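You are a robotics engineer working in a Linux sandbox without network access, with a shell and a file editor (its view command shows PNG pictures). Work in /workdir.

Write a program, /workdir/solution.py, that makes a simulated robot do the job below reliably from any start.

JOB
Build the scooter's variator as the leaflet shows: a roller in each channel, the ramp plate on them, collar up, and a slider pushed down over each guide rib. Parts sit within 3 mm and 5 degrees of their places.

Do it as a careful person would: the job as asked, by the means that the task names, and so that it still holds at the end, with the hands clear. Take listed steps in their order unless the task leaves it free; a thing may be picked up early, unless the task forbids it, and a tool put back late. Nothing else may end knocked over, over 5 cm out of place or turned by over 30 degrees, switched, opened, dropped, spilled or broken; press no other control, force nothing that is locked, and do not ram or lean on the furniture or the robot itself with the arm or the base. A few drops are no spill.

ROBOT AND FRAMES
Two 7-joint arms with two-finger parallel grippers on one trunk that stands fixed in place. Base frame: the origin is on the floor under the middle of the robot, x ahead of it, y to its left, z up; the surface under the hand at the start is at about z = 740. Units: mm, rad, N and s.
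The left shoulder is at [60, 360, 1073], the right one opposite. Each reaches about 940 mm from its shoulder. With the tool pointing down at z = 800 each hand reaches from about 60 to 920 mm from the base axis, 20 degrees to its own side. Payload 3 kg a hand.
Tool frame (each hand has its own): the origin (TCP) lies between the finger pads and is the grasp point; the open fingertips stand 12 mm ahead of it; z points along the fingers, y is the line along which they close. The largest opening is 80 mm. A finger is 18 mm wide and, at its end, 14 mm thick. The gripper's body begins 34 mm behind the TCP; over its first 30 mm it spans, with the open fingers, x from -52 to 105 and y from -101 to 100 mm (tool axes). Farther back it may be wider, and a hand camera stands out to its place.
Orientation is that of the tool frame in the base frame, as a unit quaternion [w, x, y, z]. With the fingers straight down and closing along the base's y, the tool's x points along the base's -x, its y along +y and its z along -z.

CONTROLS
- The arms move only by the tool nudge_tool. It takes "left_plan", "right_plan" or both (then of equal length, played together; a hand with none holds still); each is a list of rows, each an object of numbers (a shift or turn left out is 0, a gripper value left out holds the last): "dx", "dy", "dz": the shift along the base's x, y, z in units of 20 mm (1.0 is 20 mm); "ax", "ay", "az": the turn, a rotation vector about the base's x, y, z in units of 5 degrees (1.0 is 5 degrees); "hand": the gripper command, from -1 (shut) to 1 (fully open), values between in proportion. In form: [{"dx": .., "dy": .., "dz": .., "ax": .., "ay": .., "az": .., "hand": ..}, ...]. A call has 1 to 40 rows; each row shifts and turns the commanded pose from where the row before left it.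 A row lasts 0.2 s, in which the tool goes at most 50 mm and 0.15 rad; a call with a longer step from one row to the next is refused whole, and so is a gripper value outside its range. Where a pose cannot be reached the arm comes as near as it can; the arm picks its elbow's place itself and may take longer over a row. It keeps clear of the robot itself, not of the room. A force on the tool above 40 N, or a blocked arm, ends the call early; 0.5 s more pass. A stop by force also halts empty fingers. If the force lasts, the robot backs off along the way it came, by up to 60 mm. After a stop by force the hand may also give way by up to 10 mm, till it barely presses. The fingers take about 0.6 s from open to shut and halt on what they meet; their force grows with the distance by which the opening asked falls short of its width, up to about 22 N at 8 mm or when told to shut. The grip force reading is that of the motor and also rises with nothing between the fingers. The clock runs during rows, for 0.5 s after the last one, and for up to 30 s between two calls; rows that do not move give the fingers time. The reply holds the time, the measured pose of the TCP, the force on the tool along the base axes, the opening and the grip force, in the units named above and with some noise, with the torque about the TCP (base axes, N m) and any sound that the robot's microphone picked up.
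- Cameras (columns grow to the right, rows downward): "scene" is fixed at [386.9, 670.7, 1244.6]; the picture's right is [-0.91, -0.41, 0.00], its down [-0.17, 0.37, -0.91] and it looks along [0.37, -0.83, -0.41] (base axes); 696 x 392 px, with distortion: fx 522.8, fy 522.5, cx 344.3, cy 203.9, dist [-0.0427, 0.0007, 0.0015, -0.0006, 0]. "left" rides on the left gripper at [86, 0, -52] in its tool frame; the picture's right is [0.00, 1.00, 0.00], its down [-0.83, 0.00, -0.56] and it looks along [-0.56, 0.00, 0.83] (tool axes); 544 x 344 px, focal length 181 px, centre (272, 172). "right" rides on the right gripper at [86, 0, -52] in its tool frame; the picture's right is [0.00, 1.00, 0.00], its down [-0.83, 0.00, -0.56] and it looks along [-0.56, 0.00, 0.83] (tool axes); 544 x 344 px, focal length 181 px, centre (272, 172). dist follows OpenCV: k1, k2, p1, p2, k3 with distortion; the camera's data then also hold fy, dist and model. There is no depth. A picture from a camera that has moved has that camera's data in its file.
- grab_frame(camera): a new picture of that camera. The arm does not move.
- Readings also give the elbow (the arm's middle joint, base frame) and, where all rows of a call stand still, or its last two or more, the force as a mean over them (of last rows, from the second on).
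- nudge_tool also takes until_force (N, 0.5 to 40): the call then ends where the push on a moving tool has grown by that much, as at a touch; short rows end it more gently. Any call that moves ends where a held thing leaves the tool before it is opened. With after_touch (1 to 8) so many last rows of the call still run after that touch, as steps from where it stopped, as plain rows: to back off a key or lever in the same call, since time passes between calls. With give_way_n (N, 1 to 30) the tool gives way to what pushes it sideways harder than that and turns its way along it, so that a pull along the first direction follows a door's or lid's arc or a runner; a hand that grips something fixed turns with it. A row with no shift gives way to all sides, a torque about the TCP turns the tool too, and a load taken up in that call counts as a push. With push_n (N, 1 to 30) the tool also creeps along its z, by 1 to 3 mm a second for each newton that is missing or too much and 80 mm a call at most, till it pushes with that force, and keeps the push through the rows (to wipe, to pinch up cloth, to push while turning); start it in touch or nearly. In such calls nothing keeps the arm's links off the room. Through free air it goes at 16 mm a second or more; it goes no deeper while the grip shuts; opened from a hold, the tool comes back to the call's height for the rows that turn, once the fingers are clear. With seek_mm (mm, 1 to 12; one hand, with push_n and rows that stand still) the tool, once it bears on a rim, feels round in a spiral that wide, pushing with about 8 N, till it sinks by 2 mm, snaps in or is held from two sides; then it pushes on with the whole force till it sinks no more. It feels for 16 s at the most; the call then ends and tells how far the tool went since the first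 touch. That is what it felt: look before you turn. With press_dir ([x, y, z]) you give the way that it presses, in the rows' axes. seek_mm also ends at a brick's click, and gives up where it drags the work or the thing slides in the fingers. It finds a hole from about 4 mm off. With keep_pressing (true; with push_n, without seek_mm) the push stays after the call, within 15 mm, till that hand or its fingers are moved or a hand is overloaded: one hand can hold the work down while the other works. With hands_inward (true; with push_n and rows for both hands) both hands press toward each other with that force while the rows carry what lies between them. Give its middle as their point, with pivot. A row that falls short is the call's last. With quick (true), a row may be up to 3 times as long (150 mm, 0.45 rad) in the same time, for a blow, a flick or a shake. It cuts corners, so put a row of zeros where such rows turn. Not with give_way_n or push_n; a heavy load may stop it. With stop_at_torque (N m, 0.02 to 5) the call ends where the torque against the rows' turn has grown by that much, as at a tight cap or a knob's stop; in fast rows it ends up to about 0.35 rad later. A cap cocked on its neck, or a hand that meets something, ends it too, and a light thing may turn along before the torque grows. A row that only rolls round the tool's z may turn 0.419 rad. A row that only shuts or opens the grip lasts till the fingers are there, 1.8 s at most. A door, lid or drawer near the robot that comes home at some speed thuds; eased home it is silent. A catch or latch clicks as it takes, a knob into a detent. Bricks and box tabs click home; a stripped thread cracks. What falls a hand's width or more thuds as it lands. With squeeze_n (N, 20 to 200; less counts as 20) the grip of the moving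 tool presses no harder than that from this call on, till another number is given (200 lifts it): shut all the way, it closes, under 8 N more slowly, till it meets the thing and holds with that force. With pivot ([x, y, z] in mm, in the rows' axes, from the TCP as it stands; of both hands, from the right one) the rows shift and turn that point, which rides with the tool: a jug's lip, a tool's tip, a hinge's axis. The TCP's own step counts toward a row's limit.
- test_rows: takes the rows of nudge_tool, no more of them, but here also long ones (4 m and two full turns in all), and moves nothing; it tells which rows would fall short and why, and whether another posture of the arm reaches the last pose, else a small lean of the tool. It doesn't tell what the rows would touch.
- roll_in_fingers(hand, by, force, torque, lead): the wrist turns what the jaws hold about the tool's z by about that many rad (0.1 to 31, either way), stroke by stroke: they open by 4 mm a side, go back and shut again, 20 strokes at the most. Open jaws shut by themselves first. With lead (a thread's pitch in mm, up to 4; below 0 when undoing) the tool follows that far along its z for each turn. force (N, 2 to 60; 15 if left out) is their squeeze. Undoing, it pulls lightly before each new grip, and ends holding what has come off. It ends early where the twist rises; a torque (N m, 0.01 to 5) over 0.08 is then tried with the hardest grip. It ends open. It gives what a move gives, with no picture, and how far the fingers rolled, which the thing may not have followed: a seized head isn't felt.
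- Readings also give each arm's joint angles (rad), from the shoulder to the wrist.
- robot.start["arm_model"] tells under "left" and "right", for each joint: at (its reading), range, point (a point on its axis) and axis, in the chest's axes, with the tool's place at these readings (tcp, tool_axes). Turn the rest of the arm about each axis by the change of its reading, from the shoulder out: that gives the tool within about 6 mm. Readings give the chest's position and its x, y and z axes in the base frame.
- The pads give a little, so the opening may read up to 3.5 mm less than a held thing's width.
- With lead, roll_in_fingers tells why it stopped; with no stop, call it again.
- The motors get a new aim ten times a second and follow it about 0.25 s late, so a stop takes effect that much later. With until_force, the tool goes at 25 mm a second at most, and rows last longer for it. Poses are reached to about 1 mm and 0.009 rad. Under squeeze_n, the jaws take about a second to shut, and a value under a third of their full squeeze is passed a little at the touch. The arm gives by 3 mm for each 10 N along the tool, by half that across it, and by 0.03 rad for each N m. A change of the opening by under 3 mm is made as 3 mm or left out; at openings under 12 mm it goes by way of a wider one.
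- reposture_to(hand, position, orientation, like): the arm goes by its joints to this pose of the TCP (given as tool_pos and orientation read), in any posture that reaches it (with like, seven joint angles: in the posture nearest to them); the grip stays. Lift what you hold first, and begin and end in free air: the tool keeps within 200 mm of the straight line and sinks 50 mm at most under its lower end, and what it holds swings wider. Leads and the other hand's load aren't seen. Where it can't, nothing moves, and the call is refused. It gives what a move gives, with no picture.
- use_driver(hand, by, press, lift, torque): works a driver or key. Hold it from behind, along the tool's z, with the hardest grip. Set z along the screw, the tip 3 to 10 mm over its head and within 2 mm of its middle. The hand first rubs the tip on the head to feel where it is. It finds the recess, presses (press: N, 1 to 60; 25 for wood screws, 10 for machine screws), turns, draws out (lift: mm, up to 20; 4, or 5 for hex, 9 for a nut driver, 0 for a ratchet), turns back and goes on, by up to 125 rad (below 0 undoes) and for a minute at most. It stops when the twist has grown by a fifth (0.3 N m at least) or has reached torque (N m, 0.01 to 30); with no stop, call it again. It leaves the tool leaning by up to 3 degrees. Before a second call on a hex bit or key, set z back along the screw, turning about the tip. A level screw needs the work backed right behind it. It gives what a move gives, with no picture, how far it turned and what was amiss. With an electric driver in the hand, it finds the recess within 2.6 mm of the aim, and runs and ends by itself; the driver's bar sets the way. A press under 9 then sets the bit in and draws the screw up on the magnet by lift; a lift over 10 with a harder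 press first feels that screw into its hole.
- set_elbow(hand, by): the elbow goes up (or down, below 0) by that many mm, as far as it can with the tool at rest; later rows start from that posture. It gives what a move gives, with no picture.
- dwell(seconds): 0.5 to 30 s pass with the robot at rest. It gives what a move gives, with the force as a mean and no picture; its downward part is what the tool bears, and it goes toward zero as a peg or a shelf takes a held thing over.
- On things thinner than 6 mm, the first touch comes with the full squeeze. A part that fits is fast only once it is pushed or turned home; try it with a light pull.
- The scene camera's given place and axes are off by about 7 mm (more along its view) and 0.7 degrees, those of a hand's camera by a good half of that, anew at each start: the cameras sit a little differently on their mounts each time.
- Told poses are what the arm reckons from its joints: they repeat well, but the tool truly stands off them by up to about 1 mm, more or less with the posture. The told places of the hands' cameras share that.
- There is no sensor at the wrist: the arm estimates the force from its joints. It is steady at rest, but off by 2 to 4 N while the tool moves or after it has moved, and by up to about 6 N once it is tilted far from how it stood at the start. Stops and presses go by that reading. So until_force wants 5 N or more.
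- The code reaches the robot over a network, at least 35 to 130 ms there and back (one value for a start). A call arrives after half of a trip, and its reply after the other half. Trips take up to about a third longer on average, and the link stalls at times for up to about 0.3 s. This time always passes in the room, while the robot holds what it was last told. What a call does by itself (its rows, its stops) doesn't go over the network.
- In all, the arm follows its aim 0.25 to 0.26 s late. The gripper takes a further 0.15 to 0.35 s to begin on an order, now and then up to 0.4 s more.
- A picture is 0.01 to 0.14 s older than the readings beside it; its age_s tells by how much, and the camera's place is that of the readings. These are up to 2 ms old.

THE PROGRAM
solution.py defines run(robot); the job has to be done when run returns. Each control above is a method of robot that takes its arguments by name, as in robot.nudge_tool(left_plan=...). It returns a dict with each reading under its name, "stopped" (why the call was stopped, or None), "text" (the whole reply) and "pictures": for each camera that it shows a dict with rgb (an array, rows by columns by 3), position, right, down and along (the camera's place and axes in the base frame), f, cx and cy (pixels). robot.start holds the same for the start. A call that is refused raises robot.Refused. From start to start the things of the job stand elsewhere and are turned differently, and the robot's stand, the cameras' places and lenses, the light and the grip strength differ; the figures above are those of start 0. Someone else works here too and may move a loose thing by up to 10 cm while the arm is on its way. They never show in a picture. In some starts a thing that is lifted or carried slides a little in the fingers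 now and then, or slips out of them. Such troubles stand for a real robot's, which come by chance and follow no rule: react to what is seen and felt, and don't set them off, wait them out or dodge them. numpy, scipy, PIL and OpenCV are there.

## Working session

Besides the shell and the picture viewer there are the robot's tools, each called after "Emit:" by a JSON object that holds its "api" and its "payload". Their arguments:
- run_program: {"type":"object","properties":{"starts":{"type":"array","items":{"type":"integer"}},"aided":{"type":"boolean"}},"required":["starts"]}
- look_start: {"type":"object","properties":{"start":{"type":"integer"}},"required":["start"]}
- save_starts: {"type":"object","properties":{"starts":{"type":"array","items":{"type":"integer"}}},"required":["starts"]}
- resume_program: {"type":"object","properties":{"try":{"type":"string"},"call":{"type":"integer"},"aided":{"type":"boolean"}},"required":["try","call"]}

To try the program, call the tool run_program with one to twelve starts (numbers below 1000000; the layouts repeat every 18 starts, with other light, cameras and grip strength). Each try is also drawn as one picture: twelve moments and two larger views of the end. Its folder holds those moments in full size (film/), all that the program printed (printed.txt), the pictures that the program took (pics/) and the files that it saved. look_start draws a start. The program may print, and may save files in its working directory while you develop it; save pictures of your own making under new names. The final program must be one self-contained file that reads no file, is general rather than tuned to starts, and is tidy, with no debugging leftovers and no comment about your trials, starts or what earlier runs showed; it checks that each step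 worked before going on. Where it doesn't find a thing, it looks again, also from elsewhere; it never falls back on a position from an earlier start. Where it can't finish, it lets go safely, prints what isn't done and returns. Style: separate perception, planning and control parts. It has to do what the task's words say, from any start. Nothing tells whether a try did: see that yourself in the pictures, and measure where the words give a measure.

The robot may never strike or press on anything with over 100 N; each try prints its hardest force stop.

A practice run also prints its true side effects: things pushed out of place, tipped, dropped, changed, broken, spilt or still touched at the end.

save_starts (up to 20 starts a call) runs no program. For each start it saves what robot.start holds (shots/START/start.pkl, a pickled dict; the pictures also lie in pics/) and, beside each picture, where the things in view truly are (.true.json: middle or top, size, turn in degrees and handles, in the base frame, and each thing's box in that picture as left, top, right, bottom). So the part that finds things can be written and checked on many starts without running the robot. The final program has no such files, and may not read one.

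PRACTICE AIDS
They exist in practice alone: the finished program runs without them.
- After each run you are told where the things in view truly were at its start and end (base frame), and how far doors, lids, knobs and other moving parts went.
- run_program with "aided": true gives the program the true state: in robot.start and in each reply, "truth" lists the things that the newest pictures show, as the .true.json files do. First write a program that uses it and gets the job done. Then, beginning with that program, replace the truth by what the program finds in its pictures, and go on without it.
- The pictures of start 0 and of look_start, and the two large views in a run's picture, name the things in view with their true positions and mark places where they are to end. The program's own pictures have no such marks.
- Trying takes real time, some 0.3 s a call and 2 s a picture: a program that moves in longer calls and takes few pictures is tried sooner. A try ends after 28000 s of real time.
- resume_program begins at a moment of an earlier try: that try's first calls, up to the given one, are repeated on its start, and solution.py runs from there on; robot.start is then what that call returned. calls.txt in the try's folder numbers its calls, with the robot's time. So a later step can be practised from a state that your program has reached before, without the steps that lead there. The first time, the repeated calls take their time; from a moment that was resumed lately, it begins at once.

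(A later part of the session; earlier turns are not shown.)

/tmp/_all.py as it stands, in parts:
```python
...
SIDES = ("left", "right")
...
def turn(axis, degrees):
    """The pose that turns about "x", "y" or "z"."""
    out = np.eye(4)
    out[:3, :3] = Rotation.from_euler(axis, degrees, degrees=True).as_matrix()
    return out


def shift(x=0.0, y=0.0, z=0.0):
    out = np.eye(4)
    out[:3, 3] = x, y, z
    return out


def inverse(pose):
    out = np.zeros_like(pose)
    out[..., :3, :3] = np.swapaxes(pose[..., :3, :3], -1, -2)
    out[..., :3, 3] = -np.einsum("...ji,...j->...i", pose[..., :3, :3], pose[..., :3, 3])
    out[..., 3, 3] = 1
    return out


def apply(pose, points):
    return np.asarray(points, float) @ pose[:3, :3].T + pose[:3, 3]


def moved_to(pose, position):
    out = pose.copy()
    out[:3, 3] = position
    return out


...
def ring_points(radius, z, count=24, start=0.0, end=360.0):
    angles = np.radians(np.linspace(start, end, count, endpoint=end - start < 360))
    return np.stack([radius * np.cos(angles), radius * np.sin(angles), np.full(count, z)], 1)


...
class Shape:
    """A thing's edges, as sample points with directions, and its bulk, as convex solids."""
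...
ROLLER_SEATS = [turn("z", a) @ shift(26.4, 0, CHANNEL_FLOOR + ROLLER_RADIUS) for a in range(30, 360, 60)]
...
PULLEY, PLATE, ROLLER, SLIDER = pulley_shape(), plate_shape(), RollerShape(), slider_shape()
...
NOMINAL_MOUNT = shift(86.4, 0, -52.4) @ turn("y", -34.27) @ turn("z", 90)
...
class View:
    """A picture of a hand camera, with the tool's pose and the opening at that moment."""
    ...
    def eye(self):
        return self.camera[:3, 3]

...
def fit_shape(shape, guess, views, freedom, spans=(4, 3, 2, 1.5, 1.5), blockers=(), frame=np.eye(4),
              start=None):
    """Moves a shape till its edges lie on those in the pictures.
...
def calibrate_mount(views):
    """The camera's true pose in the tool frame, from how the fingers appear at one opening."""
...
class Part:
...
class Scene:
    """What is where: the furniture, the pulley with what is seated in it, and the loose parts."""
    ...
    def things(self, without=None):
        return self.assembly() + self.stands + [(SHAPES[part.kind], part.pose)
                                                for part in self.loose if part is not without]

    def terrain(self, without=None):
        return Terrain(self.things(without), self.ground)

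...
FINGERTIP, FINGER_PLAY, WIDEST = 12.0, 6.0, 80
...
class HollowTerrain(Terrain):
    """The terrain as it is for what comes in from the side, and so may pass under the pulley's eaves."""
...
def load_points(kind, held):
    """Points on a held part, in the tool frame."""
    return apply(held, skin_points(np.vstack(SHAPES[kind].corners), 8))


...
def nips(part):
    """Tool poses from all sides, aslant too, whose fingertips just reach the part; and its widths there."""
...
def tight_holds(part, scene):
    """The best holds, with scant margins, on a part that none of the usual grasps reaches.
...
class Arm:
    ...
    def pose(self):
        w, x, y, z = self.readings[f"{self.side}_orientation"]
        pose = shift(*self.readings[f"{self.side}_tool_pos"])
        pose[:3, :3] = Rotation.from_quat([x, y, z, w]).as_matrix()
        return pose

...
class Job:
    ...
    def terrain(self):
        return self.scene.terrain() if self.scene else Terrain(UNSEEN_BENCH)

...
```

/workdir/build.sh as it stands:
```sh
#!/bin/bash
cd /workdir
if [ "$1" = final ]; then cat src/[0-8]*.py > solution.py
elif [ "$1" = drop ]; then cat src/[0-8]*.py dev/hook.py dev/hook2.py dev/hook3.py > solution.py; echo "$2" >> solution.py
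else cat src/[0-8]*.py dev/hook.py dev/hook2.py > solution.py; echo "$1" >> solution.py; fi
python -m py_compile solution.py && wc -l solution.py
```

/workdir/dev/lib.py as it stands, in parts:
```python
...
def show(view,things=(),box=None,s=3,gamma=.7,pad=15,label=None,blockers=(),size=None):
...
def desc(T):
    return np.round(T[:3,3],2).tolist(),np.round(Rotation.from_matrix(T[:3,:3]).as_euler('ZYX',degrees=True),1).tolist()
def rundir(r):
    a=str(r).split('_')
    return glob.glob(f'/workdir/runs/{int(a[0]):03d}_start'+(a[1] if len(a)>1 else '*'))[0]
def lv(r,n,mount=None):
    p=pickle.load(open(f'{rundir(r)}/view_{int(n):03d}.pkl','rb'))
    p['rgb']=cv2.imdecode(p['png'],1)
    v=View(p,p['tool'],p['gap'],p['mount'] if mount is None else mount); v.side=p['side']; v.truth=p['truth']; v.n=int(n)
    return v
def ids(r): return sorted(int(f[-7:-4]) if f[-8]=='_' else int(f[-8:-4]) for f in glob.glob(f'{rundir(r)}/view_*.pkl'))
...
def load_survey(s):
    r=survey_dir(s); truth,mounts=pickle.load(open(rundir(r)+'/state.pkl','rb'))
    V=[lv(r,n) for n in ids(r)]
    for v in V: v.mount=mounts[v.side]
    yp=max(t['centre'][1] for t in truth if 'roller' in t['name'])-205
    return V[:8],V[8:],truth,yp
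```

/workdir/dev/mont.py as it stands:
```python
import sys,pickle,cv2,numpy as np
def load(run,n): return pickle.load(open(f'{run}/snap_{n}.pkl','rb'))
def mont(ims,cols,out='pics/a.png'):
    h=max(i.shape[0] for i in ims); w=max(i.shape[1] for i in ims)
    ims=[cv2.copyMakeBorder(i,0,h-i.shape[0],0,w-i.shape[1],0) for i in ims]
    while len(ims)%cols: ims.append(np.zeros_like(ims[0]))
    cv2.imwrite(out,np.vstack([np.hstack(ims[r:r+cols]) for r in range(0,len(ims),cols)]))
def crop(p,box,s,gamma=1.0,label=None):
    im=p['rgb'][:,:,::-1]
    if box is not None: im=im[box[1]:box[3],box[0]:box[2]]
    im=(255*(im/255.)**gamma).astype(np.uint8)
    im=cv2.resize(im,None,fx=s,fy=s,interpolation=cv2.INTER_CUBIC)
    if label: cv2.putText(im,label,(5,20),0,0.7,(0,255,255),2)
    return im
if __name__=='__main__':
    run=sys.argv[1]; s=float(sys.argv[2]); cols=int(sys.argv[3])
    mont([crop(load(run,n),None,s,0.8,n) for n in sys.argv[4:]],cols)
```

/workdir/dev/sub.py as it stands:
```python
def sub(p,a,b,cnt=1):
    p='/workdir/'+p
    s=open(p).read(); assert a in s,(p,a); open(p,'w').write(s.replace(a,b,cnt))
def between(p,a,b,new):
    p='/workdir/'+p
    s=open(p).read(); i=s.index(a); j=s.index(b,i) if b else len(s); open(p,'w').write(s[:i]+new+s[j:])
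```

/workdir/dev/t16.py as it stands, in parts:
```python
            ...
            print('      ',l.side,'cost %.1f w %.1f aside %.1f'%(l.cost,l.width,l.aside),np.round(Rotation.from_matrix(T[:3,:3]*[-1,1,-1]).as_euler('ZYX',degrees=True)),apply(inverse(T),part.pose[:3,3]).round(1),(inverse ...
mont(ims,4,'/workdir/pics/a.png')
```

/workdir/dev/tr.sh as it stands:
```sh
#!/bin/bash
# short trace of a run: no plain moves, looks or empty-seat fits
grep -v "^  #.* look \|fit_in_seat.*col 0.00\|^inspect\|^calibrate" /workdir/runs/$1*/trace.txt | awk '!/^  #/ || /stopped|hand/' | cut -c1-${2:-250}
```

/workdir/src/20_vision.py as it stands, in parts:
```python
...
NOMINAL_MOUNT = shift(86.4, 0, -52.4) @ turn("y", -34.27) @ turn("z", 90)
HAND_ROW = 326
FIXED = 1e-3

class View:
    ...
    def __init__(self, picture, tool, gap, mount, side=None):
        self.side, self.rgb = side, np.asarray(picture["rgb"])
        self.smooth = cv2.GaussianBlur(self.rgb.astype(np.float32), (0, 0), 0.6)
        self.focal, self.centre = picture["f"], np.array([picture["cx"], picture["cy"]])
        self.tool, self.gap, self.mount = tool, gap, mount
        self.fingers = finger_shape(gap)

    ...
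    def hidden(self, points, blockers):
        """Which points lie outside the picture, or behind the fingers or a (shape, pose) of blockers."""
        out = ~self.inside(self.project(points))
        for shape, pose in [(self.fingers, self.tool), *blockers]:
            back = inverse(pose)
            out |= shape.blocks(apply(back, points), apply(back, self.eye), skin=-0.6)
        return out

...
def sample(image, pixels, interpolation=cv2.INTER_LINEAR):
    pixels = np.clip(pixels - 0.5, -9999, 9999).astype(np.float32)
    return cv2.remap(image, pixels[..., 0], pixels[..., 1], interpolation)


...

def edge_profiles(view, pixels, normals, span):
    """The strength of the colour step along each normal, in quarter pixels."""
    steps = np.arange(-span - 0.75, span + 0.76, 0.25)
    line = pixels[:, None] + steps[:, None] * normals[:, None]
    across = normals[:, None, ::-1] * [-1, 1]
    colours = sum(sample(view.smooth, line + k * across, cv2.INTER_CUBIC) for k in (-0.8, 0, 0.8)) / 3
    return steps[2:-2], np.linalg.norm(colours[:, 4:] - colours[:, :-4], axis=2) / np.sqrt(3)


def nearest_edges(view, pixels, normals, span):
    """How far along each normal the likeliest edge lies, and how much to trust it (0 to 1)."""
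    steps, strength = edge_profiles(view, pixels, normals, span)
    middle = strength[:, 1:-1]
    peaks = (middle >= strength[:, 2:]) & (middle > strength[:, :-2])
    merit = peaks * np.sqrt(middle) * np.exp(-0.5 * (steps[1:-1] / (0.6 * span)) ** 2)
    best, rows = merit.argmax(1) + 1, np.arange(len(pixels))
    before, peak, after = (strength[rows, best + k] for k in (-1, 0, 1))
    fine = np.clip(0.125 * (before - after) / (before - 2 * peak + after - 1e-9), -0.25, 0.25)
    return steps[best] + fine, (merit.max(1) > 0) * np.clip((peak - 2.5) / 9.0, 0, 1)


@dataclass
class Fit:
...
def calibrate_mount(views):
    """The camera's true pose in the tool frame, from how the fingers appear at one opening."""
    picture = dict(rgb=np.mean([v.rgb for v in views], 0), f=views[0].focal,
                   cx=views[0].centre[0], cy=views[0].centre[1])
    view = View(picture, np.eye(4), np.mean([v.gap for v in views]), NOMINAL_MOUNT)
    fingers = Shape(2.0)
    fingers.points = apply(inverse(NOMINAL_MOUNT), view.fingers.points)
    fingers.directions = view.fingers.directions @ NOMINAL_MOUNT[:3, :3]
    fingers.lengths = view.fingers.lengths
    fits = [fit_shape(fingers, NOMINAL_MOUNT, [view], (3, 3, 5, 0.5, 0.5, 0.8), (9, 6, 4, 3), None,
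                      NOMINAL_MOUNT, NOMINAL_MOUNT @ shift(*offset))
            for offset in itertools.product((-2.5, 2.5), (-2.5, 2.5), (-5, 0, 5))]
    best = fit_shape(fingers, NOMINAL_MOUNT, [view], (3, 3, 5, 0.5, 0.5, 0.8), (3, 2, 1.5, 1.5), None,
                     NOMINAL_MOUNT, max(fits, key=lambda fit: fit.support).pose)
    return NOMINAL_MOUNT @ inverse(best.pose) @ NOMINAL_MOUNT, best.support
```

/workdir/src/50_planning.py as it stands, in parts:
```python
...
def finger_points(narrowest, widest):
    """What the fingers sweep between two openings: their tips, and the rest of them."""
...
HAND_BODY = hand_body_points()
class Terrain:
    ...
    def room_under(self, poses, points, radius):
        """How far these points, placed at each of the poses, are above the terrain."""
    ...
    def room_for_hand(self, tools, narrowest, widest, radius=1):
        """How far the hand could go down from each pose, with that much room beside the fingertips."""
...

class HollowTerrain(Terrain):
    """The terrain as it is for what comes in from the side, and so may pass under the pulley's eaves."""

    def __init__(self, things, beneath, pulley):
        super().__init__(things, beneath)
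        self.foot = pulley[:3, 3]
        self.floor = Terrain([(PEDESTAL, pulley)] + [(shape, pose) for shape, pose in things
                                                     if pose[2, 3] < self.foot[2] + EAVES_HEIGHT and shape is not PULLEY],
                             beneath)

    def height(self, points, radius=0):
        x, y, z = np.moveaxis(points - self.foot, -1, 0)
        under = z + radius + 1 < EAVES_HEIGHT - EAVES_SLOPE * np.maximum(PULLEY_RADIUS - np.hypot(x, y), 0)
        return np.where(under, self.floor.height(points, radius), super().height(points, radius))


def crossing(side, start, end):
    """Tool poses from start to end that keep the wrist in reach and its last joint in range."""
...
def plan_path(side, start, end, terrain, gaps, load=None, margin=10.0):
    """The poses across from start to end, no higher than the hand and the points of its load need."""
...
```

```bash
cd /workdir/dev; cat > t.py <<'EOF'
from lib import *
def cal(views,m,p,free=(3, 3, 5, 0.5, 0.5, 0.8)):
    picture = dict(rgb=np.mean([(v.rgb/255.)**p*255*(0.4**(1-p)/p)*2 for v in views], 0), f=views[0].focal, cx=views[0].centre[0], cy=views[0].centre[1])
    view = View(picture, np.eye(4), np.mean([v.gap for v in views]), NOMINAL_MOUNT)
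    fingers = Shape(2.0)
    fingers.points = apply(inverse(NOMINAL_MOUNT), view.fingers.points)
    fingers.directions = view.fingers.directions @ NOMINAL_MOUNT[:3, :3]
    fingers.lengths = view.fingers.lengths
    f=fit_shape(fingers, NOMINAL_MOUNT, [view], free, (5,4,3,3,2,1.5,1.5), None, NOMINAL_MOUNT, NOMINAL_MOUNT@inverse(m)@NOMINAL_MOUNT)
    return f.support,desc(inverse(f.pose)@NOMINAL_MOUNT)
for s,side in ((3,'left'),(1,'right'),(2,'left'),(15,'left'),(7,'right'),(0,'left'),(0,'right'),(2,'right'),(13,'right')):
    V,C,truth,yp=load_survey(s)
    own=[v for v in V if v.side==side]
    m,sup=calibrate_mount(own)
    print(s,side,[('%.2f'%r[0]) for r in [cal(own,m,p) for p in (.5,1,1.5,2.2)]],cal(own,m,1)[1],cal(own,m,2.2)[1])
v=load_survey(3)[0]; v=[a for a in v if a.side=='left'][1]
print(v.rgb[255,168:186].T)
v=load_survey(13)[0]; v=[a for a in v if a.side=='right'][1]
print(v.rgb[245,165:186].T)
EOF
timeout 560 python -u t.py
```

```text
3 left ['0.65', '0.77', '0.87', '0.91'] ([-2.16, -5.13, 0.75], [0.4, -0.3, 0.2]) ([-2.39, -5.06, 0.67], [0.2, -0.2, 0.3])
1 right ['0.69', '0.79', '0.84', '0.88'] ([-2.24, -1.55, -3.69], [0.1, 0.1, 0.0]) ([-2.78, -1.38, -3.72], [-0.0, 0.3, 0.1])
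2 left ['0.66', '0.75', '0.84', '0.88'] ([-3.44, 0.64, -7.16], [-0.0, -0.6, 0.1]) ([-3.53, 0.36, -7.1], [-0.1, -0.5, -0.0])
15 left ['0.65', '0.74', '0.86', '0.93'] ([0.93, -2.45, -2.24], [0.3, 0.3, -0.2]) ([1.52, -2.56, -2.32], [0.4, 0.1, -0.2])
7 right ['0.71', '0.82', '0.89', '0.92'] ([2.04, 1.23, -5.84], [-0.0, -0.1, 0.0]) ([1.87, 1.43, -5.94], [-0.1, -0.0, 0.2])
0 left ['0.84', '0.89', '0.90', '0.91'] ([4.18, -2.58, 2.93], [-0.1, -0.1, -0.0]) ([4.29, -2.58, 2.94], [-0.1, -0.2, -0.0])
0 right ['0.89', '0.92', '0.92', '0.92'] ([2.4, -0.5, -1.14], [0.6, 0.1, -0.1]) ([2.2, -0.59, -1.11], [0.6, 0.2, -0.1])
2 right ['0.96', '0.96', '0.96', '0.95'] ([-1.4, -3.07, 6.41], [0.2, 0.0, 0.7]) ([-1.43, -3.04, 6.4], [0.1, 0.0, 0.7])
13 right ['0.96', '0.96', '0.96', '0.95'] ([1.37, 0.94, 1.42], [0.1, 0.1, -0.1]) ([1.33, 0.89, 1.43], [0.1, 0.1, -0.1])
[[140 139 138 138 138 134 114  76  41  32  32  33  33  33  35  34  33  33]
 [140 139 138 138 139 136 114  75  41  31  29  31  33  33  33  33  32  32]
 [132 130 131 129 129 127 107  70  37  28  27  28  29  29  29  30  28  27]]
[[36 35 36 37 37 38 39 37 39 39 40 38 39 39 38 40 40 41 39 37 36]
 [33 33 34 35 33 36 36 34 36 35 36 36 36 36 36 37 36 38 35 33 32]
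 [27 28 28 29 28 29 30 29 31 31 31 29 30 30 30 31 31 31 28 25 23]]
```

```bash
cd /workdir/dev; cp ../src/20_vision.py /tmp/20_old.py; cat > t18.py <<'EOF'
from lib import *
import time
E={'roller':[],'slider':[],'plate':[],'pulley':[]}; sups=[]
def sets():
    for s in range(18):
        V,C,truth,yp=load_survey(s); yield s,V,C,truth,yp
for s,V,C,truth,yp in sets():
    for side in SIDES:
        m,sup=calibrate_mount([v for v in V if v.side==side]); sups.append(sup)
        for v in V+C:
            if v.side==side: v.mount=m
    P=shift(769,yp,754); sc=Scene(V); P=moved_to(sc.pulley,P[:3,3])
    for v in V+C:
        if np.linalg.norm(v.eye-P[:3,3])<240:
            f=fit_shape(PULLEY,P,[v],(2, 2, 1.5, FIXED, FIXED, 3),(5, 4, 3, 2, 1.5, 1.5))
            if f.length>300: E['pulley'].append(np.r_[(f.pose-P)[:3,3],f.support,s])
    for t in truth:
        if 'roller' in t['name']:
            R=shift(*t['centre'])@turn('z',90)
            vs=[v for v in C if np.linalg.norm(v.eye-R[:3,3])<135 and not v.hidden(R[:3,3]+ring_points(10,0,8),[(PULLEY,P)]).any()]
            for v in vs:
                f=fit_shape(ROLLER,R,[v],(3, 3, 0.3, FIXED, FIXED, 4), (5, 4, 3, 2, 1.5, 1.5),[(PULLEY,P)])
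                E['roller'].append(np.r_[(f.pose-R)[:3,3],f.support,s])
        if 'slider' in t['name'] and t.get('tilt',0)<5 and t['centre'][2]>761:
            R=shift(*t['centre'][:2],762.5)@turn('z',t['yaw'])
            vs=[v for v in C if np.linalg.norm(v.eye-R[:3,3])<135 and not v.hidden(R[:3,3]+ring_points(10,0,8),[(PULLEY,P)]).any()]
            for v in vs:
                f=fit_shape(SLIDER,R,[v],(3, 3, 0.3, FIXED, FIXED, 4), (5, 4, 3, 2, 1.5, 1.5),[(PULLEY,P)])
                E['slider'].append(np.r_[(f.pose-R)[:3,3],f.support,s])
print('cal',np.round(sorted(sups),2))
for k,e in E.items():
    e=np.array(e)
    if len(e): print(k,len(e),'mean',e[:,:4].mean(0).round(2),'sd',e[:,:4].std(0).round(2),'p95',np.percentile(np.hypot(e[:,0],e[:,1]),[50,95,100]).round(2),'minsup',np.percentile(e[:,3],[0,5]).round(2))
EOF
timeout 560 python -u t18.py; cat > e.py <<'EOF'
from sub import *
sub('src/20_vision.py',"""        self.smooth = cv2.GaussianBlur(self.rgb.astype(np.float32), (0, 0), 0.6)
""","""        self.smooth = cv2.GaussianBlur(self.rgb.astype(np.float32), (0, 0), 0.6)
        self.light = cv2.GaussianBlur((self.rgb.astype(np.float32) / 100) ** GAMMA, (0, 0), 0.6)
""")
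sub('src/20_vision.py',"HAND_ROW = 326\n","HAND_ROW, GAMMA = 326, 2.2\n")
between('src/20_vision.py','def edge_profiles','@dataclass','''def edge_profiles(view, pixels, normals, span):
    """Along each normal, in quarter pixels: the step in light, which blur does not shift, and its contrast."""
    steps = np.arange(-span - 0.75, span + 0.76, 0.25)
    line = pixels[:, None] + steps[:, None] * normals[:, None]
    across = normals[:, None, ::-1] * [-1, 1]
    light = sum(sample(view.light, line + k * across, cv2.INTER_CUBIC) for k in (-0.8, 0, 0.8)) / 3
    rise = np.linalg.norm(light[:, 4:] - light[:, :-4], axis=2) / np.sqrt(3)
    return steps[2:-2], rise, 100 / GAMMA * rise / (np.abs(light[:, 2:-2]).mean(2) + 0.02) ** 0.7


def nearest_edges(view, pixels, normals, span):
    """How far along each normal the likeliest edge lies, and how much to trust it (0 to 1)."""
    steps, rise, contrast = edge_profiles(view, pixels, normals, span)
    peaks = (rise[:, 1:-1] >= rise[:, 2:]) & (rise[:, 1:-1] > rise[:, :-2])
    merit = peaks * np.sqrt(contrast[:, 1:-1]) * np.exp(-0.5 * (steps[1:-1] / (0.6 * span)) ** 2)
    best, rows = merit.argmax(1) + 1, np.arange(len(pixels))
    before, peak, after = (rise[rows, best + k] for k in (-1, 0, 1))
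    fine = np.clip(0.125 * (before - after) / (before - 2 * peak + after - 1e-9), -0.25, 0.25)
    return steps[best] + fine, (merit.max(1) > 0) * np.clip((contrast[rows, best] - 2.5) / 9.0, 0, 1)


''')
sub('src/20_vision.py',"itertools.product((-2.5, 2.5), (-2.5, 2.5), (-5, 0, 5))]","itertools.product((-6, -2, 2, 6), (-6, -2, 2, 6), (-10, -5, 0, 5, 10))]")
sub('src/20_vision.py',"picture = dict(rgb=np.mean([v.rgb for v in views], 0), f=","picture = dict(rgb=np.mean([v.rgb ** GAMMA for v in views], 0) ** (1 / GAMMA), f=")
EOF
python e.py; timeout 500 python -u t18.py
```

```text
cal [0.43 0.7  0.71 0.71 0.71 0.77 0.81 0.81 0.82 0.84 0.85 0.85 0.85 0.85
 0.85 0.86 0.86 0.86 0.86 0.87 0.87 0.88 0.89 0.89 0.89 0.89 0.9  0.9
 0.9  0.9  0.91 0.91 0.92 0.92 0.93 0.94]
roller 25 mean [ 0.07 -0.09  0.02  0.62] sd [0.6  0.73 0.17 0.1 ] p95 [0.86 1.36 2.04] minsup [0.43 0.48]
slider 101 mean [-0.12  0.03  0.13  0.66] sd [0.59 0.71 0.21 0.19] p95 [0.63 1.49 3.78] minsup [0.   0.16]
pulley 64 mean [-0.   -0.2   0.24  0.67] sd [0.48 0.86 0.65 0.12] p95 [0.6  2.01 3.51] minsup [0.2  0.46]
cal [0.78 0.83 0.84 0.84 0.85 0.85 0.85 0.85 0.85 0.86 0.86 0.87 0.87 0.87
 0.88 0.88 0.89 0.89 0.89 0.89 0.9  0.9  0.9  0.9  0.9  0.9  0.9  0.91
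 0.91 0.92 0.92 0.92 0.92 0.92 0.93 0.93]
roller 25 mean [ 0.08 -0.08  0.05  0.65] sd [0.57 0.73 0.15 0.08] p95 [0.85 1.48 1.94] minsup [0.49 0.54]
slider 101 mean [-0.12 -0.01  0.27  0.68] sd [0.46 0.68 0.21 0.18] p95 [0.63 1.46 2.02] minsup [0.  0.4]
pulley 64 mean [-0.02 -0.2   0.38  0.68] sd [0.45 0.61 0.47 0.08] p95 [0.58 1.29 2.67] minsup [0.34 0.55]
```

```bash
cd /workdir/dev; cat > e.py <<'EOF'
from sub import *
between('src/50_planning.py','def plan_path','def load_points','''def plan_path(side, start, end, terrain, gaps, load=None, margin=10.0):
    """The poses from start to end, in one arch that is no higher than the hand and the points of its load need."""
    poses = crossing(side, start, end)
    if load is not None:
        poses[1:-1, 2, 3] = min(start[2, 3], end[2, 3])
    dense = np.array([[moved_to(near, (a + share * (b - a))[:3, 3])
                       for share, near in ((0, a), (0.33, a), (0.67, b), (1, b))] for a, b in zip(poses, poses[1:])])
    dense = dense.reshape(-1, 4, 4)
    room = terrain.room_for_hand(dense, min(gaps), max(gaps), radius=8)
    if load is not None:
        room = np.minimum(room, terrain.room_under(dense, load, 8))
    needs = np.where(room < margin, dense[:, 2, 3] + margin - room, 0).reshape(-1, 4).max(1)
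    needs = np.maximum(np.r_[needs, 0], np.r_[0, needs])
    arch = np.minimum(np.maximum.accumulate(needs), np.maximum.accumulate(needs[::-1])[::-1])
    poses[:, 2, 3] = np.maximum(poses[:, 2, 3], arch)
    return poses


''')
EOF
python e.py; sed -n '/def room_for_hand/,/return room/p' ../src/50_planning.py
```

```text
    def room_for_hand(self, tools, narrowest, widest, radius=1):
        """How far the hand could go down from each pose, with that much room beside the fingertips."""
        tips, fingers = finger_points(round(narrowest), round(widest))
        room = self.room_under(tools, HAND_BODY, radius + 5) - 3
        for points, more in ((fingers, 2), (tips, 0)):
            open_ones = room > -40
            room[open_ones] = np.minimum(room[open_ones], self.room_under(tools[open_ones], points, radius + more))
        return room
```

```bash
cd /workdir/dev; cat > e.py <<'EOF'
from sub import *
between('src/50_planning.py','    def room_for_hand','class HollowTerrain','''    def room_for_hand(self, tools, narrowest, widest, radius=1, least=0.0):
        """How far the hand could go down from each pose, with that much room beside the fingertips.

        Answers below the least are only rough.
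        """
        tips, fingers = finger_points(round(narrowest), round(widest))
        room = self.room_under(tools, HAND_BODY, radius + 5) - 3
        for points, more in ((fingers, 2), (tips, 0)):
            open_ones = room > least
            room[open_ones] = np.minimum(room[open_ones], self.room_under(tools[open_ones], points, radius + more))
        return room


''')
sub('src/50_planning.py',"max(gaps), radius=8)","max(gaps), radius=8, least=-np.inf)")
EOF
python e.py; cd ..; ./build.sh drop "MOST_IN_A_ROW=4; DROPS=dict(roller=4,plate=1,slider=2); CHANCE=0.6; NEAR=75"
```

```text
1930 solution.py
```

Emit:
{"api": "resume_program", "payload": {"try": "016_start3", "call": 175, "aided": true}}

```text
start 3: the program ran to its end; ended at 887 s after 227 calls; force stops 0; side effects: none; picture: runs/019_start3/film.png
truly, at the start (base frame, mm): roller weight middle [799.0, 155.0, 768.0], turned -90.0 degrees; roller weight middle [799.0, 100.0, 768.0], turned -90.0 degrees; roller weight middle [799.0, 45.0, 768.0], turned -90.0 degrees; roller weight middle [719.0, 155.0, 768.0], turned -90.0 degrees; roller weight middle [719.0, 100.0, 768.0], turned -90.0 degrees; roller weight middle [719.0, 45.0, 768.0], turned -90.0 degrees; ramp plate middle [804.0, -215.0, 771.0], turned -50.0 degrees; guide slider middle [870.0, 110.0, 762.0], turned 136.0 degrees; guide slider middle [713.0, -123.0, 762.0], turned -83.0 degrees; guide slider middle [615.0, -167.0, 762.0], turned -24.0 degrees; variator pulley middle [769.0, -50.0, 799.0], turned -90.0 degrees
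truly, at the end (base frame, mm): roller weight middle [799.0, 155.0, 768.0], turned -90.0 degrees; roller weight middle [791.0, -65.0, 798.0], turned -34.0 degrees; roller weight middle [796.0, -9.0, 763.0], turned -99.0 degrees; roller weight middle [745.0, -64.0, 802.0], turned -64.0 degrees; roller weight middle [719.0, 100.0, 768.0], turned -90.0 degrees; roller weight middle [719.0, 45.0, 768.0], turned -90.0 degrees; ramp plate middle [804.0, -215.0, 771.0], turned -50.0 degrees; guide slider middle [870.0, 110.0, 762.0], turned 136.0 degrees; guide slider middle [713.0, -123.0, 762.0], turned -83.0 degrees; guide slider middle [615.0, -167.0, 762.0], turned -24.0 degrees
Setback: dropped on purpose.
Setback: there is no way to take hold of the roller.
Setback: there is no way to take hold of the roller.
Setback: there is no way to take hold of the roller.
Not done; these are not in their places: 5 of 6 roller(s), 1 of 1 plate(s), 3 of 3 slider(s).
calls 227 real 529 cpu 146
```

```bash
cd /workdir; dev/tr.sh 019 300 | grep -v "^refine\|^find_loose" | head -50; grep -n look runs/019*/trace.txt | sed -n 22,34p
```

```text
refit_pulley True ([769.2, -50.0, 755.4], [60.0, -0.0, -0.0]) sup 0.69 
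find_fallen roller [] 
refit_pulley True ([769.1, -50.0, 755.5], [60.0, -0.0, -0.0]) sup 0.68 
take_stock done (28.7s)
take_stock truth [('r', [799, 155, 768]), ('r', [799, 100, 768]), ('r', [796, -9, 763]), ('r', [719, 155, 768]), ('r', [719, 100, 768]), ('r', [719, 45, 768]), ('p', [804, -215, 771]), ('s', [870, 110, 762]), ('s', [713, -123, 762]), ('s', [615, -167, 762])] loose [('p', [804, -215, 765]), ('r', [79
plan_leg === roller left w14 aside 0 from ([799.1, 99.3, 768.4], [91.2, 0.0, 0.0]) seat 4 cost 9.5 lean 0->15 target [793. -64. 806.] way [0. 0. 0.] (3.4s)
confirm True ([799.3, 97.7, 768.4], [89.0, 0.0, 0.0]) sup 0.69 
grip found ([799.3, 97.7, 768.4], [89.0, 0.0, 0.0]) held ([-2.9, -0.0, 13.9], [180.0, 0.0, 180.0]) plan [-3.5, -0.0, 14.0] 
refit_pulley True ([769.2, -51.4, 755.8], [60.1, -0.0, -0.0]) sup 0.46 
aim_at_seat in hand ([-3.3, 0.2, 13.6], [0.1, -0.0, 0.6]) vs [-2.9, -0.0, 13.9] sup 0.43 
fit_in_seat roller 4 ([-0.1, -0.7, -0.0], [-0.3, 0.0, 1.9]) sup 0.91 len 30 col 0.22 
refit_pulley True ([769.4, -51.6, 755.9], [57.0, -0.0, -0.0]) sup 0.57 
fit_in_seat roller 4 ([-0.1, 0.4, 0.2], [-0.2, 0.0, 0.3]) sup 0.52 len 127 col 1.00 
plan_leg === roller right w14 aside 0 from ([718.4, 154.2, 767.6], [90.5, 0.0, 0.0]) seat 3 cost 11.6 lean 25->0 target [768. -79. 807.] way [0. 0. 0.] (2.6s)
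confirm True ([719.8, 154.6, 767.9], [86.6, -0.0, 0.0]) sup 0.75 
grip found ([719.8, 154.6, 767.9], [86.6, -0.0, 0.0]) held ([5.3, -0.0, 14.9], [180.0, 0.0, 180.0]) plan [5.0, -0.0, 15.0] 
** dropped roller about [759. -31. 856.]
!! aim_at_seat dropped on purpose
!! assemble dropped on purpose
refit_pulley True ([769.2, -50.5, 755.3], [56.9, -0.0, -0.0]) sup 0.65 
fit_in_seat plate 0 ([0.4, 0.5, 1.8], [-0.9, -0.1, -0.6]) sup 0.32 len 556 col 0.06 
fit_in_seat roller 4 ([0.0, -0.1, 0.1], [0.1, -0.0, 0.3]) sup 0.61 len 146 col 1.00 
find_fallen roller [([745.3, -63.9, 802.8], [29.1, 1.1, 54.4])] (1.9s)
take_stock done (11.6s)
take_stock truth [('r', [799, 155, 768]), ('r', [791, -65, 798]), ('r', [796, -9, 763]), ('r', [745, -64, 802]), ('r', [719, 100, 768]), ('r', [719, 45, 768]), ('p', [804, -215, 771]), ('s', [870, 110, 762]), ('s', [713, -123, 762]), ('s', [615, -167, 762])] loose [('p', [804, -215, 765]), ('r', [79
!! plan_leg there is no way to take hold of the roller
!! assemble there is no way to take hold of the roller
refit_pulley True ([769.5, -50.9, 755.7], [57.1, -0.0, -0.0]) sup 0.60 
fit_in_seat plate 0 ([0.3, 0.3, 2.1], [-1.7, 0.8, -0.1]) sup 0.32 len 616 col 0.06 
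fit_in_seat roller 4 ([0.2, 0.1, 0.1], [-0.1, -0.0, -0.3]) sup 0.54 len 149 col 1.00 
find_fallen roller [([745.6, -64.4, 802.8], [39.2, 7.5, 55.3])] (1.8s)
take_stock done (9.7s)
take_stock truth [('r', [799, 155, 768]), ('r', [791, -65, 798]), ('r', [796, -9, 763]), ('r', [745, -64, 802]), ('r', [719, 100, 768]), ('r', [719, 45, 768]), ('p', [804, -215, 771]), ('s', [870, 110, 762]), ('s', [713, -123, 762]), ('s', [615, -167, 762])] loose [('p', [804, -215, 765]), ('r', [71
!! plan_leg there is no way to take hold of the roller
!! assemble there is no way to take hold of the roller
refit_pulley True ([769.5, -50.4, 755.5], [56.9, -0.0, -0.0]) sup 0.70 
fit_in_seat plate 0 ([0.6, 0.6, 2.5], [-1.2, 1.3, -0.4]) sup 0.39 len 721 col 0.06 
fit_in_seat roller 4 ([0.0, 0.3, 0.1], [-0.4, -0.0, -1.1]) sup 0.57 len 155 col 1.00 
find_fallen roller [([745.4, -63.7, 802.9], [28.7, 1.7, 54.4])] (1.9s)
take_stock done (9.9s)
take_stock truth [('r', [799, 155, 768]), ('r', [791, -65, 798]), ('r', [796, -9, 763]), ('r', [745, -64, 802]), ('r', [719, 100, 768]), ('r', [719, 45, 768]), ('p', [804, -215, 771]), ('s', [870, 110, 762]), ('s', [713, -123, 762]), ('s', [615, -167, 762])] loose [('p', [804, -215, 765]), ('r', [79
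!! plan_leg there is no way to take hold of the roller
!! assemble there is no way to take hold of the roller
60:  #71 look left [ 552.1 -180.6  791.2] roll 160 lean -0 gap 80.1
65:  #76 look right [ 845.3 -251.   804. ] roll 0 lean 12 gap 80.1
67:  #79 look right [ 845.1 -180.3  804.5] roll 0 lean 12 gap 80.1
71:  #83 look right [735.  -17.6 842.3] roll 120 lean -15 gap 80.1
73:  #86 look right [729.   18.1 832.1] roll 135 lean -25 gap 80.1
85:  #89 look right [719.  -28.9 842.3] roll 135 lean -15 gap 80.1
87:  #92 look right [720.1  27.6 842. ] roll 135 lean -15 gap 80.1
98:  #95 look right [ 673.2 -169.5  872.5] roll 0 lean -20 gap 80.1
100:  #98 look right [ 749.1 -168.9  868. ] roll 180 lean -25 gap 80.1
103:  #102 look left [672.1  21.  872.9] roll 0 lean -20 gap 80.1
105:  #105 look left [672.6 210.6 871.2] roll -0 lean -20 gap 80.1
107:  #108 look left [748.7 211.1 866.8] roll -180 lean -25 gap 80.1
109:  #111 look left [749.3  20.7 866.5] roll 180 lean -25 gap 80.1
```

```bash
cd /workdir/dev; cat > t.py <<'EOF'
from lib import *
import time
P=shift(769,-50,754)@turn('z',60)
for r,ns in (('16_3',(151,154)),('18',(131,134)),('18',(87,90)),('18',(93,96))):
    V=[lv(r,n) for n in ns]
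    for z in (-2,2):
        f=fit_shape(PULLEY,shift(z=z)@P,V,(2, 2, 1.5, FIXED, FIXED, 3),(5, 4, 3, 2, 1.5, 1.5)); print(r,ns,desc(f.pose),round(f.support,2))
V,C,truth,yp=load_survey(3); sc=Scene(V)
sc.pulley=shift(769.2,-50.5,755.3)@turn('z',56.9); sc.seated={('roller',4):ROLLER_SEATS[4]}
part=Part('roller',shift(745.3,-63.9,802.8)@turn('z',29.1)@turn('x',54.4)); sc.loose=[part]
_w=way_out; cnt=[]
def way_out(*a):
    r=_w(*a); cnt.append(r); return r
H=list(tight_holds(part,sc)); print(len(H),len(cnt))
print(sc.terrain(part).room_under(part.pose[None],load_points('roller',np.eye(4)),0))
print(sorted(glob.glob(rundir('19')+'/held*')))
EOF
timeout 560 python -u t.py
```

```text
16_3 (151, 154) ([768.11, -50.98, 753.6], [59.8, 0.0, 0.0]) 0.59
16_3 (151, 154) ([768.11, -50.97, 753.6], [59.8, 0.0, 0.0]) 0.59
18 (131, 134) ([769.3, -51.48, 755.68], [59.9, 0.0, -0.0]) 0.62
18 (131, 134) ([769.3, -51.48, 755.68], [59.9, 0.0, -0.0]) 0.62
18 (87, 90) ([769.18, -49.93, 755.2], [59.9, -0.0, 0.0]) 0.68
18 (87, 90) ([769.18, -49.93, 755.21], [59.9, -0.0, 0.0]) 0.68
18 (93, 96) ([769.21, -50.28, 755.42], [59.9, -0.0, -0.0]) 0.67
18 (93, 96) ([769.2, -50.28, 755.43], [59.9, -0.0, -0.0]) 0.67
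0 0
[0.51401712]
['/workdir/runs/019_start3/held_128.pkl']
```

```bash
cd /workdir/dev; grep -n -A22 "plan_leg === roller left" ../runs/019*/trace.txt | cut -c1-200 | head -24; cat > t.py <<'EOF'
from lib import *
st=pickle.load(open(rundir('19')+'/held_128.pkl','rb')); v=lv('19',128)
I=ids('19'); n=I[I.index(128)+1]; w=lv('19',n)
R=(ROLLER,v.tool@st['held'])
mont([show(v,[(PULLEY,st['pulley']),R,(v.fingers,v.tool)],(170,90,380,300),4.5,blockers=[R]),show(w,[(PULLEY,st['pulley']),(w.fingers,w.tool)],(170,90,380,300),4.5)],2,'/workdir/pics/a.png')
EOF
python t.py
```

```text
118:plan_leg === roller left w14 aside 0 from ([799.1, 99.3, 768.4], [91.2, 0.0, 0.0]) seat 4 cost 9.5 lean 0->15 target [793. -64. 806.] way [0. 0. 0.] (3.4s)
119-  #118 t575.1 l n10 d[-1.7, 49.1, -16.4] [20.0]  -> [799.2, 103.2, 807.2] F[0.4, -1.3, -1.0] gap 20.2 0.1  
120-  #120 look left [799.1 103.  807.3] roll -88 lean -0 gap 20.2
121-confirm True ([799.3, 97.7, 768.4], [89.0, 0.0, 0.0]) sup 0.69 
122-  #121 t577.5 l n3 d[0.2, -2.0, -10.8]  {'until_force': 8} -> [799.2, 100.4, 796.7] F[0.1, -0.9, -0.1] gap 20.2 0.1  
123-  #122 t579.3 l n6 d[0.0, 0.0, -14.0]  {'until_force': 8} -> [799.9, 101.0, 782.5] F[0.2, -0.1, -0.7] gap 20.2 0.1  
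124-  #123 t580.9 l n3 d[0.0, 0.0, 0.0] [0.0]  -> [799.1, 100.6, 782.3] F[1.5, -0.5, -2.2] gap 13.2 29.2  
125-grip found ([799.3, 97.7, 768.4], [89.0, 0.0, 0.0]) held ([-2.9, -0.0, 13.9], [180.0, 0.0, 180.0]) plan [-3.5, -0.0, 14.0] 
126-  #124 t582.9 l n7 d[0.0, 0.0, 15.0]   -> [799.6, 100.7, 797.1] F[-0.5, 0.9, -2.0] gap 13.2 28.9  
127-  #125 t587.0 l n17 d[-12.1, -161.3, 52.5]   -> [787.1, -60.5, 850.2] F[-0.2, 1.3, -1.6] gap 13.2 29.0  
128-  #126 t588.4 l n4 d[0.4, -0.1, -17.4]  {'until_force': 10} -> [787.1, -60.6, 833.3] F[-1.2, 1.4, 0.6] gap 13.2 28.8  
129-  #128 look left [787.  -60.5 833.1] roll -30 lean 15 gap 13.2
130-refit_pulley True ([769.2, -51.4, 755.8], [60.1, -0.0, -0.0]) sup 0.46 
131-aim_at_seat in hand ([-3.3, 0.2, 13.6], [0.1, -0.0, 0.6]) vs [-2.9, -0.0, 13.9] sup 0.43 
132-  #129 t591.8 l n3 d[0.5, -1.3, -9.1]  {'until_force': 8} -> [788.5, -61.2, 823.0] F[-1.7, -0.2, 0.4] gap 13.2 28.7  
133-  #130 t592.8 l n2 d[-0.5, -0.4, 0.7]  {'until_force': 8} -> [787.6, -61.9, 824.3] F[-2.5, -1.3, -2.0] gap 13.2 29.2  
134-  #131 t594.7 l n7 d[0.0, 0.0, -5.0]  {'until_force': 8} -> [788.2, -62.0, 819.4] F[1.6, 1.2, -0.6] gap 13.2 29.0  
135-  #132 t596.1 l n3 d[0.0, 0.0, 0.0] [19.7]  -> [788.3, -60.9, 819.2] F[0.2, 2.3, -0.2] gap 18.9 0.0  
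136-  #133 t598.1 l n7 d[0.0, 0.0, 30.0]   -> [787.9, -62.2, 849.2] F[0.5, 0.7, -1.4] gap 19.1 0.1  
137-  #135 look left [788.  -62.2 849. ] roll -30 lean 15 gap 19.1
138-fit_in_seat roller 4 ([-0.1, -0.7, -0.0], [-0.3, 0.0, 1.9]) sup 0.91 len 30 col 0.22 
139-  #136 t604.9 l n20 d[-68.2, -10.6, -6.1] [80.0]  -> [720.1, -73.0, 843.2] F[0.5, 2.2, 0.7] gap 80.1 0.1  
140-  #138 look left [720.  -73.1 843.4] roll -135 lean -15 gap 80.1
```

View /workdir/pics/a.png

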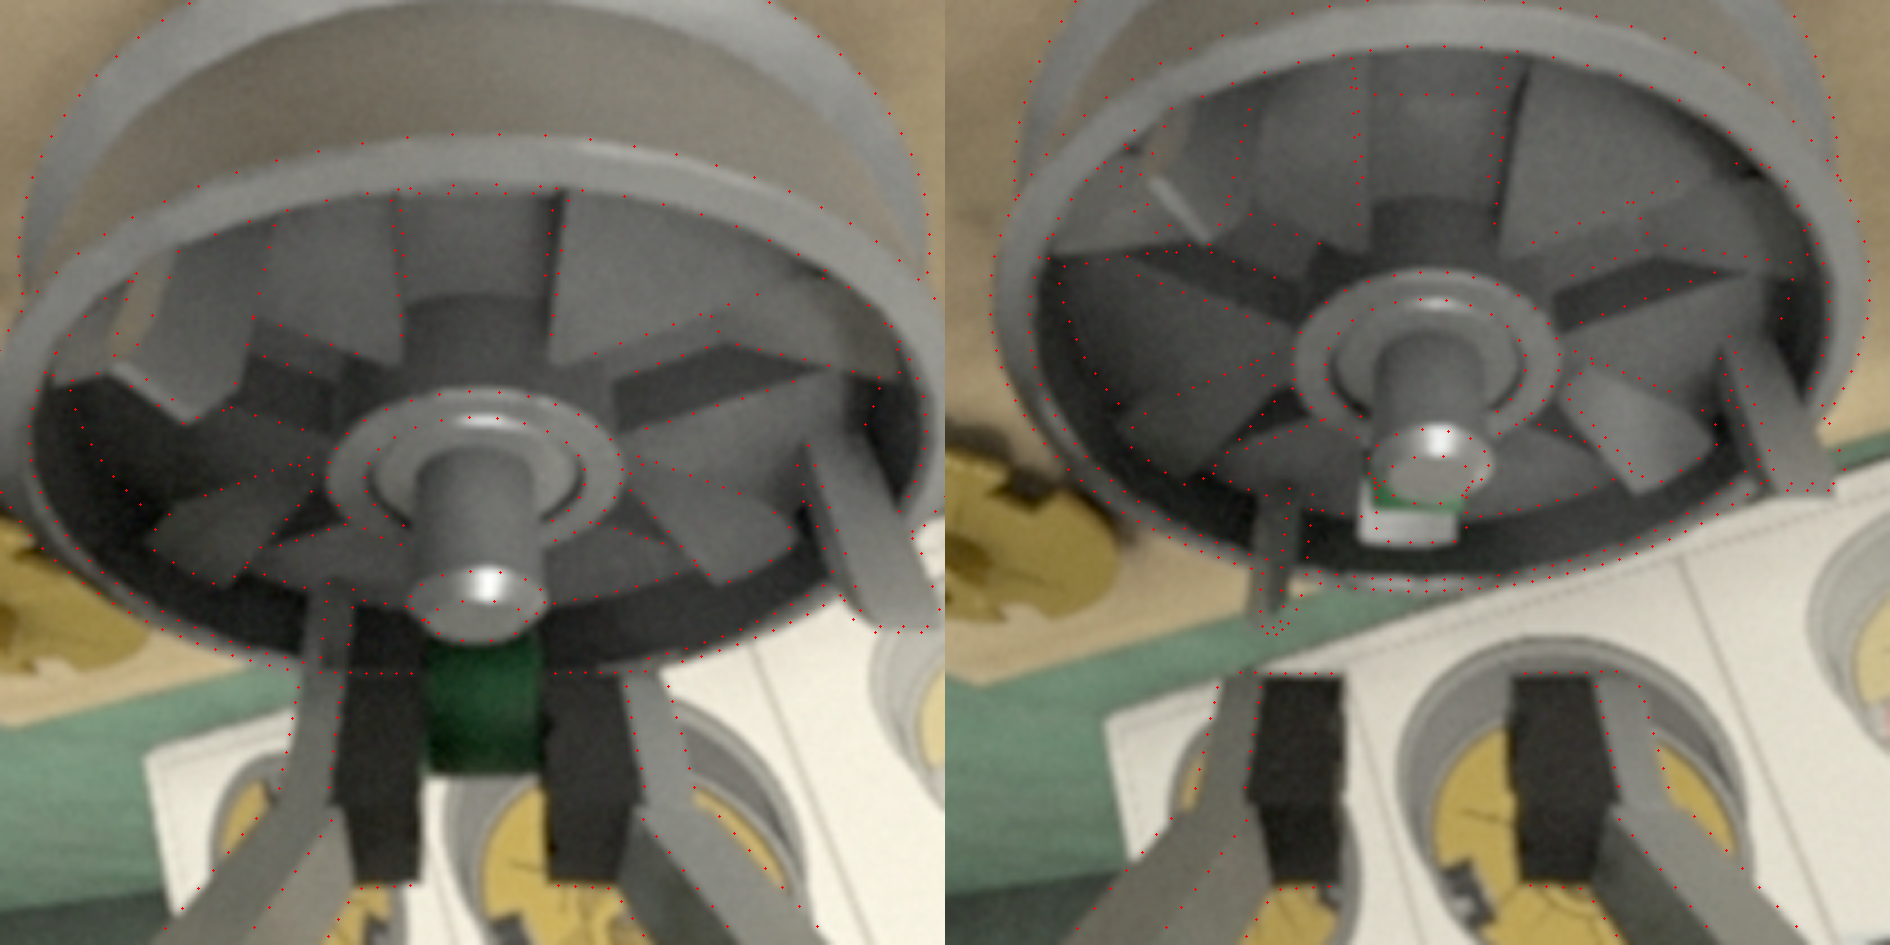

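```bash
cd /workdir/dev; cat > t.py <<'EOF'
from lib import *
import time
V,C,truth,yp=load_survey(3); sc=Scene(V)
sc.pulley=shift(769.2,-50.5,755.3)@turn('z',56.9); sc.seated={('roller',4):ROLLER_SEATS[4]}
part=Part('roller',shift(745.3,-63.9,802.8)@turn('z',29.1)@turn('x',54.4)); sc.loose=[part]
whole, rest = (HollowTerrain(sc.things(without), sc.ground, sc.pulley) for without in (None, part))
centred,widths=nips(part); print(len(centred),np.percentile(widths,[0,10,50,100]))
for opening,way,bite in itertools.product((round(widths.min())+12,),(-1,),(3,5,8)):
    asides = way * (opening - FINGER_PLAY + 1 - widths) / 2
    tools = centred.copy(); tools[:, :3, 3] += asides[:, None] * tools[:, :3, 1] + bite * tools[:, :3, 2]
    tools=tools[np.random.permutation(len(tools))[:8000]]
    R=np.array([t.room_under(tools,p,r)+g for t,p,r,g in ((rest, HAND_BODY[::5], 2, 0),(whole, np.vstack(finger_points(opening, opening))[::5], 0, 1.5),(rest, finger_points(12, opening)[0][::9], 1, 2))])
    print(opening,bite,(R>1).mean(1),R.max(1),R.min(0).max())
I=ids('19'); print(I[-40:])
EOF
timeout 560 python -u t.py; grep -n -A12 "dropped roller" ../runs/019*/trace.txt | grep look
```

```text
303600 [17.46920875 18.54614405 21.57918621 22.24229796]
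29 3 [9.5775e-01 6.2500e-04 1.2500e-04] [52.41745226  2.47559903  1.16384091] 0.7248817265036678
29 5 [0.9495 0.     0.    ] [46.36896664 -0.30185224 -1.8632975 ] -1.8632975006017887
29 8 [0.92625 0.      0.     ] [43.49741579 -2.72857736 -3.33656591] -3.954993590028039
[89, 92, 95, 98, 102, 105, 108, 111, 114, 117, 120, 128, 135, 138, 141, 145, 153, 156, 159, 162, 165, 168, 172, 175, 179, 182, 185, 188, 192, 195, 198, 201, 204, 207, 210, 213, 217, 220, 223, 226]
167-  #153 look right [734.8 -19.  842.6] roll 120 lean -15 gap 79.9
169-  #156 look right [729.5  16.4 832.1] roll 135 lean -25 gap 79.9
```

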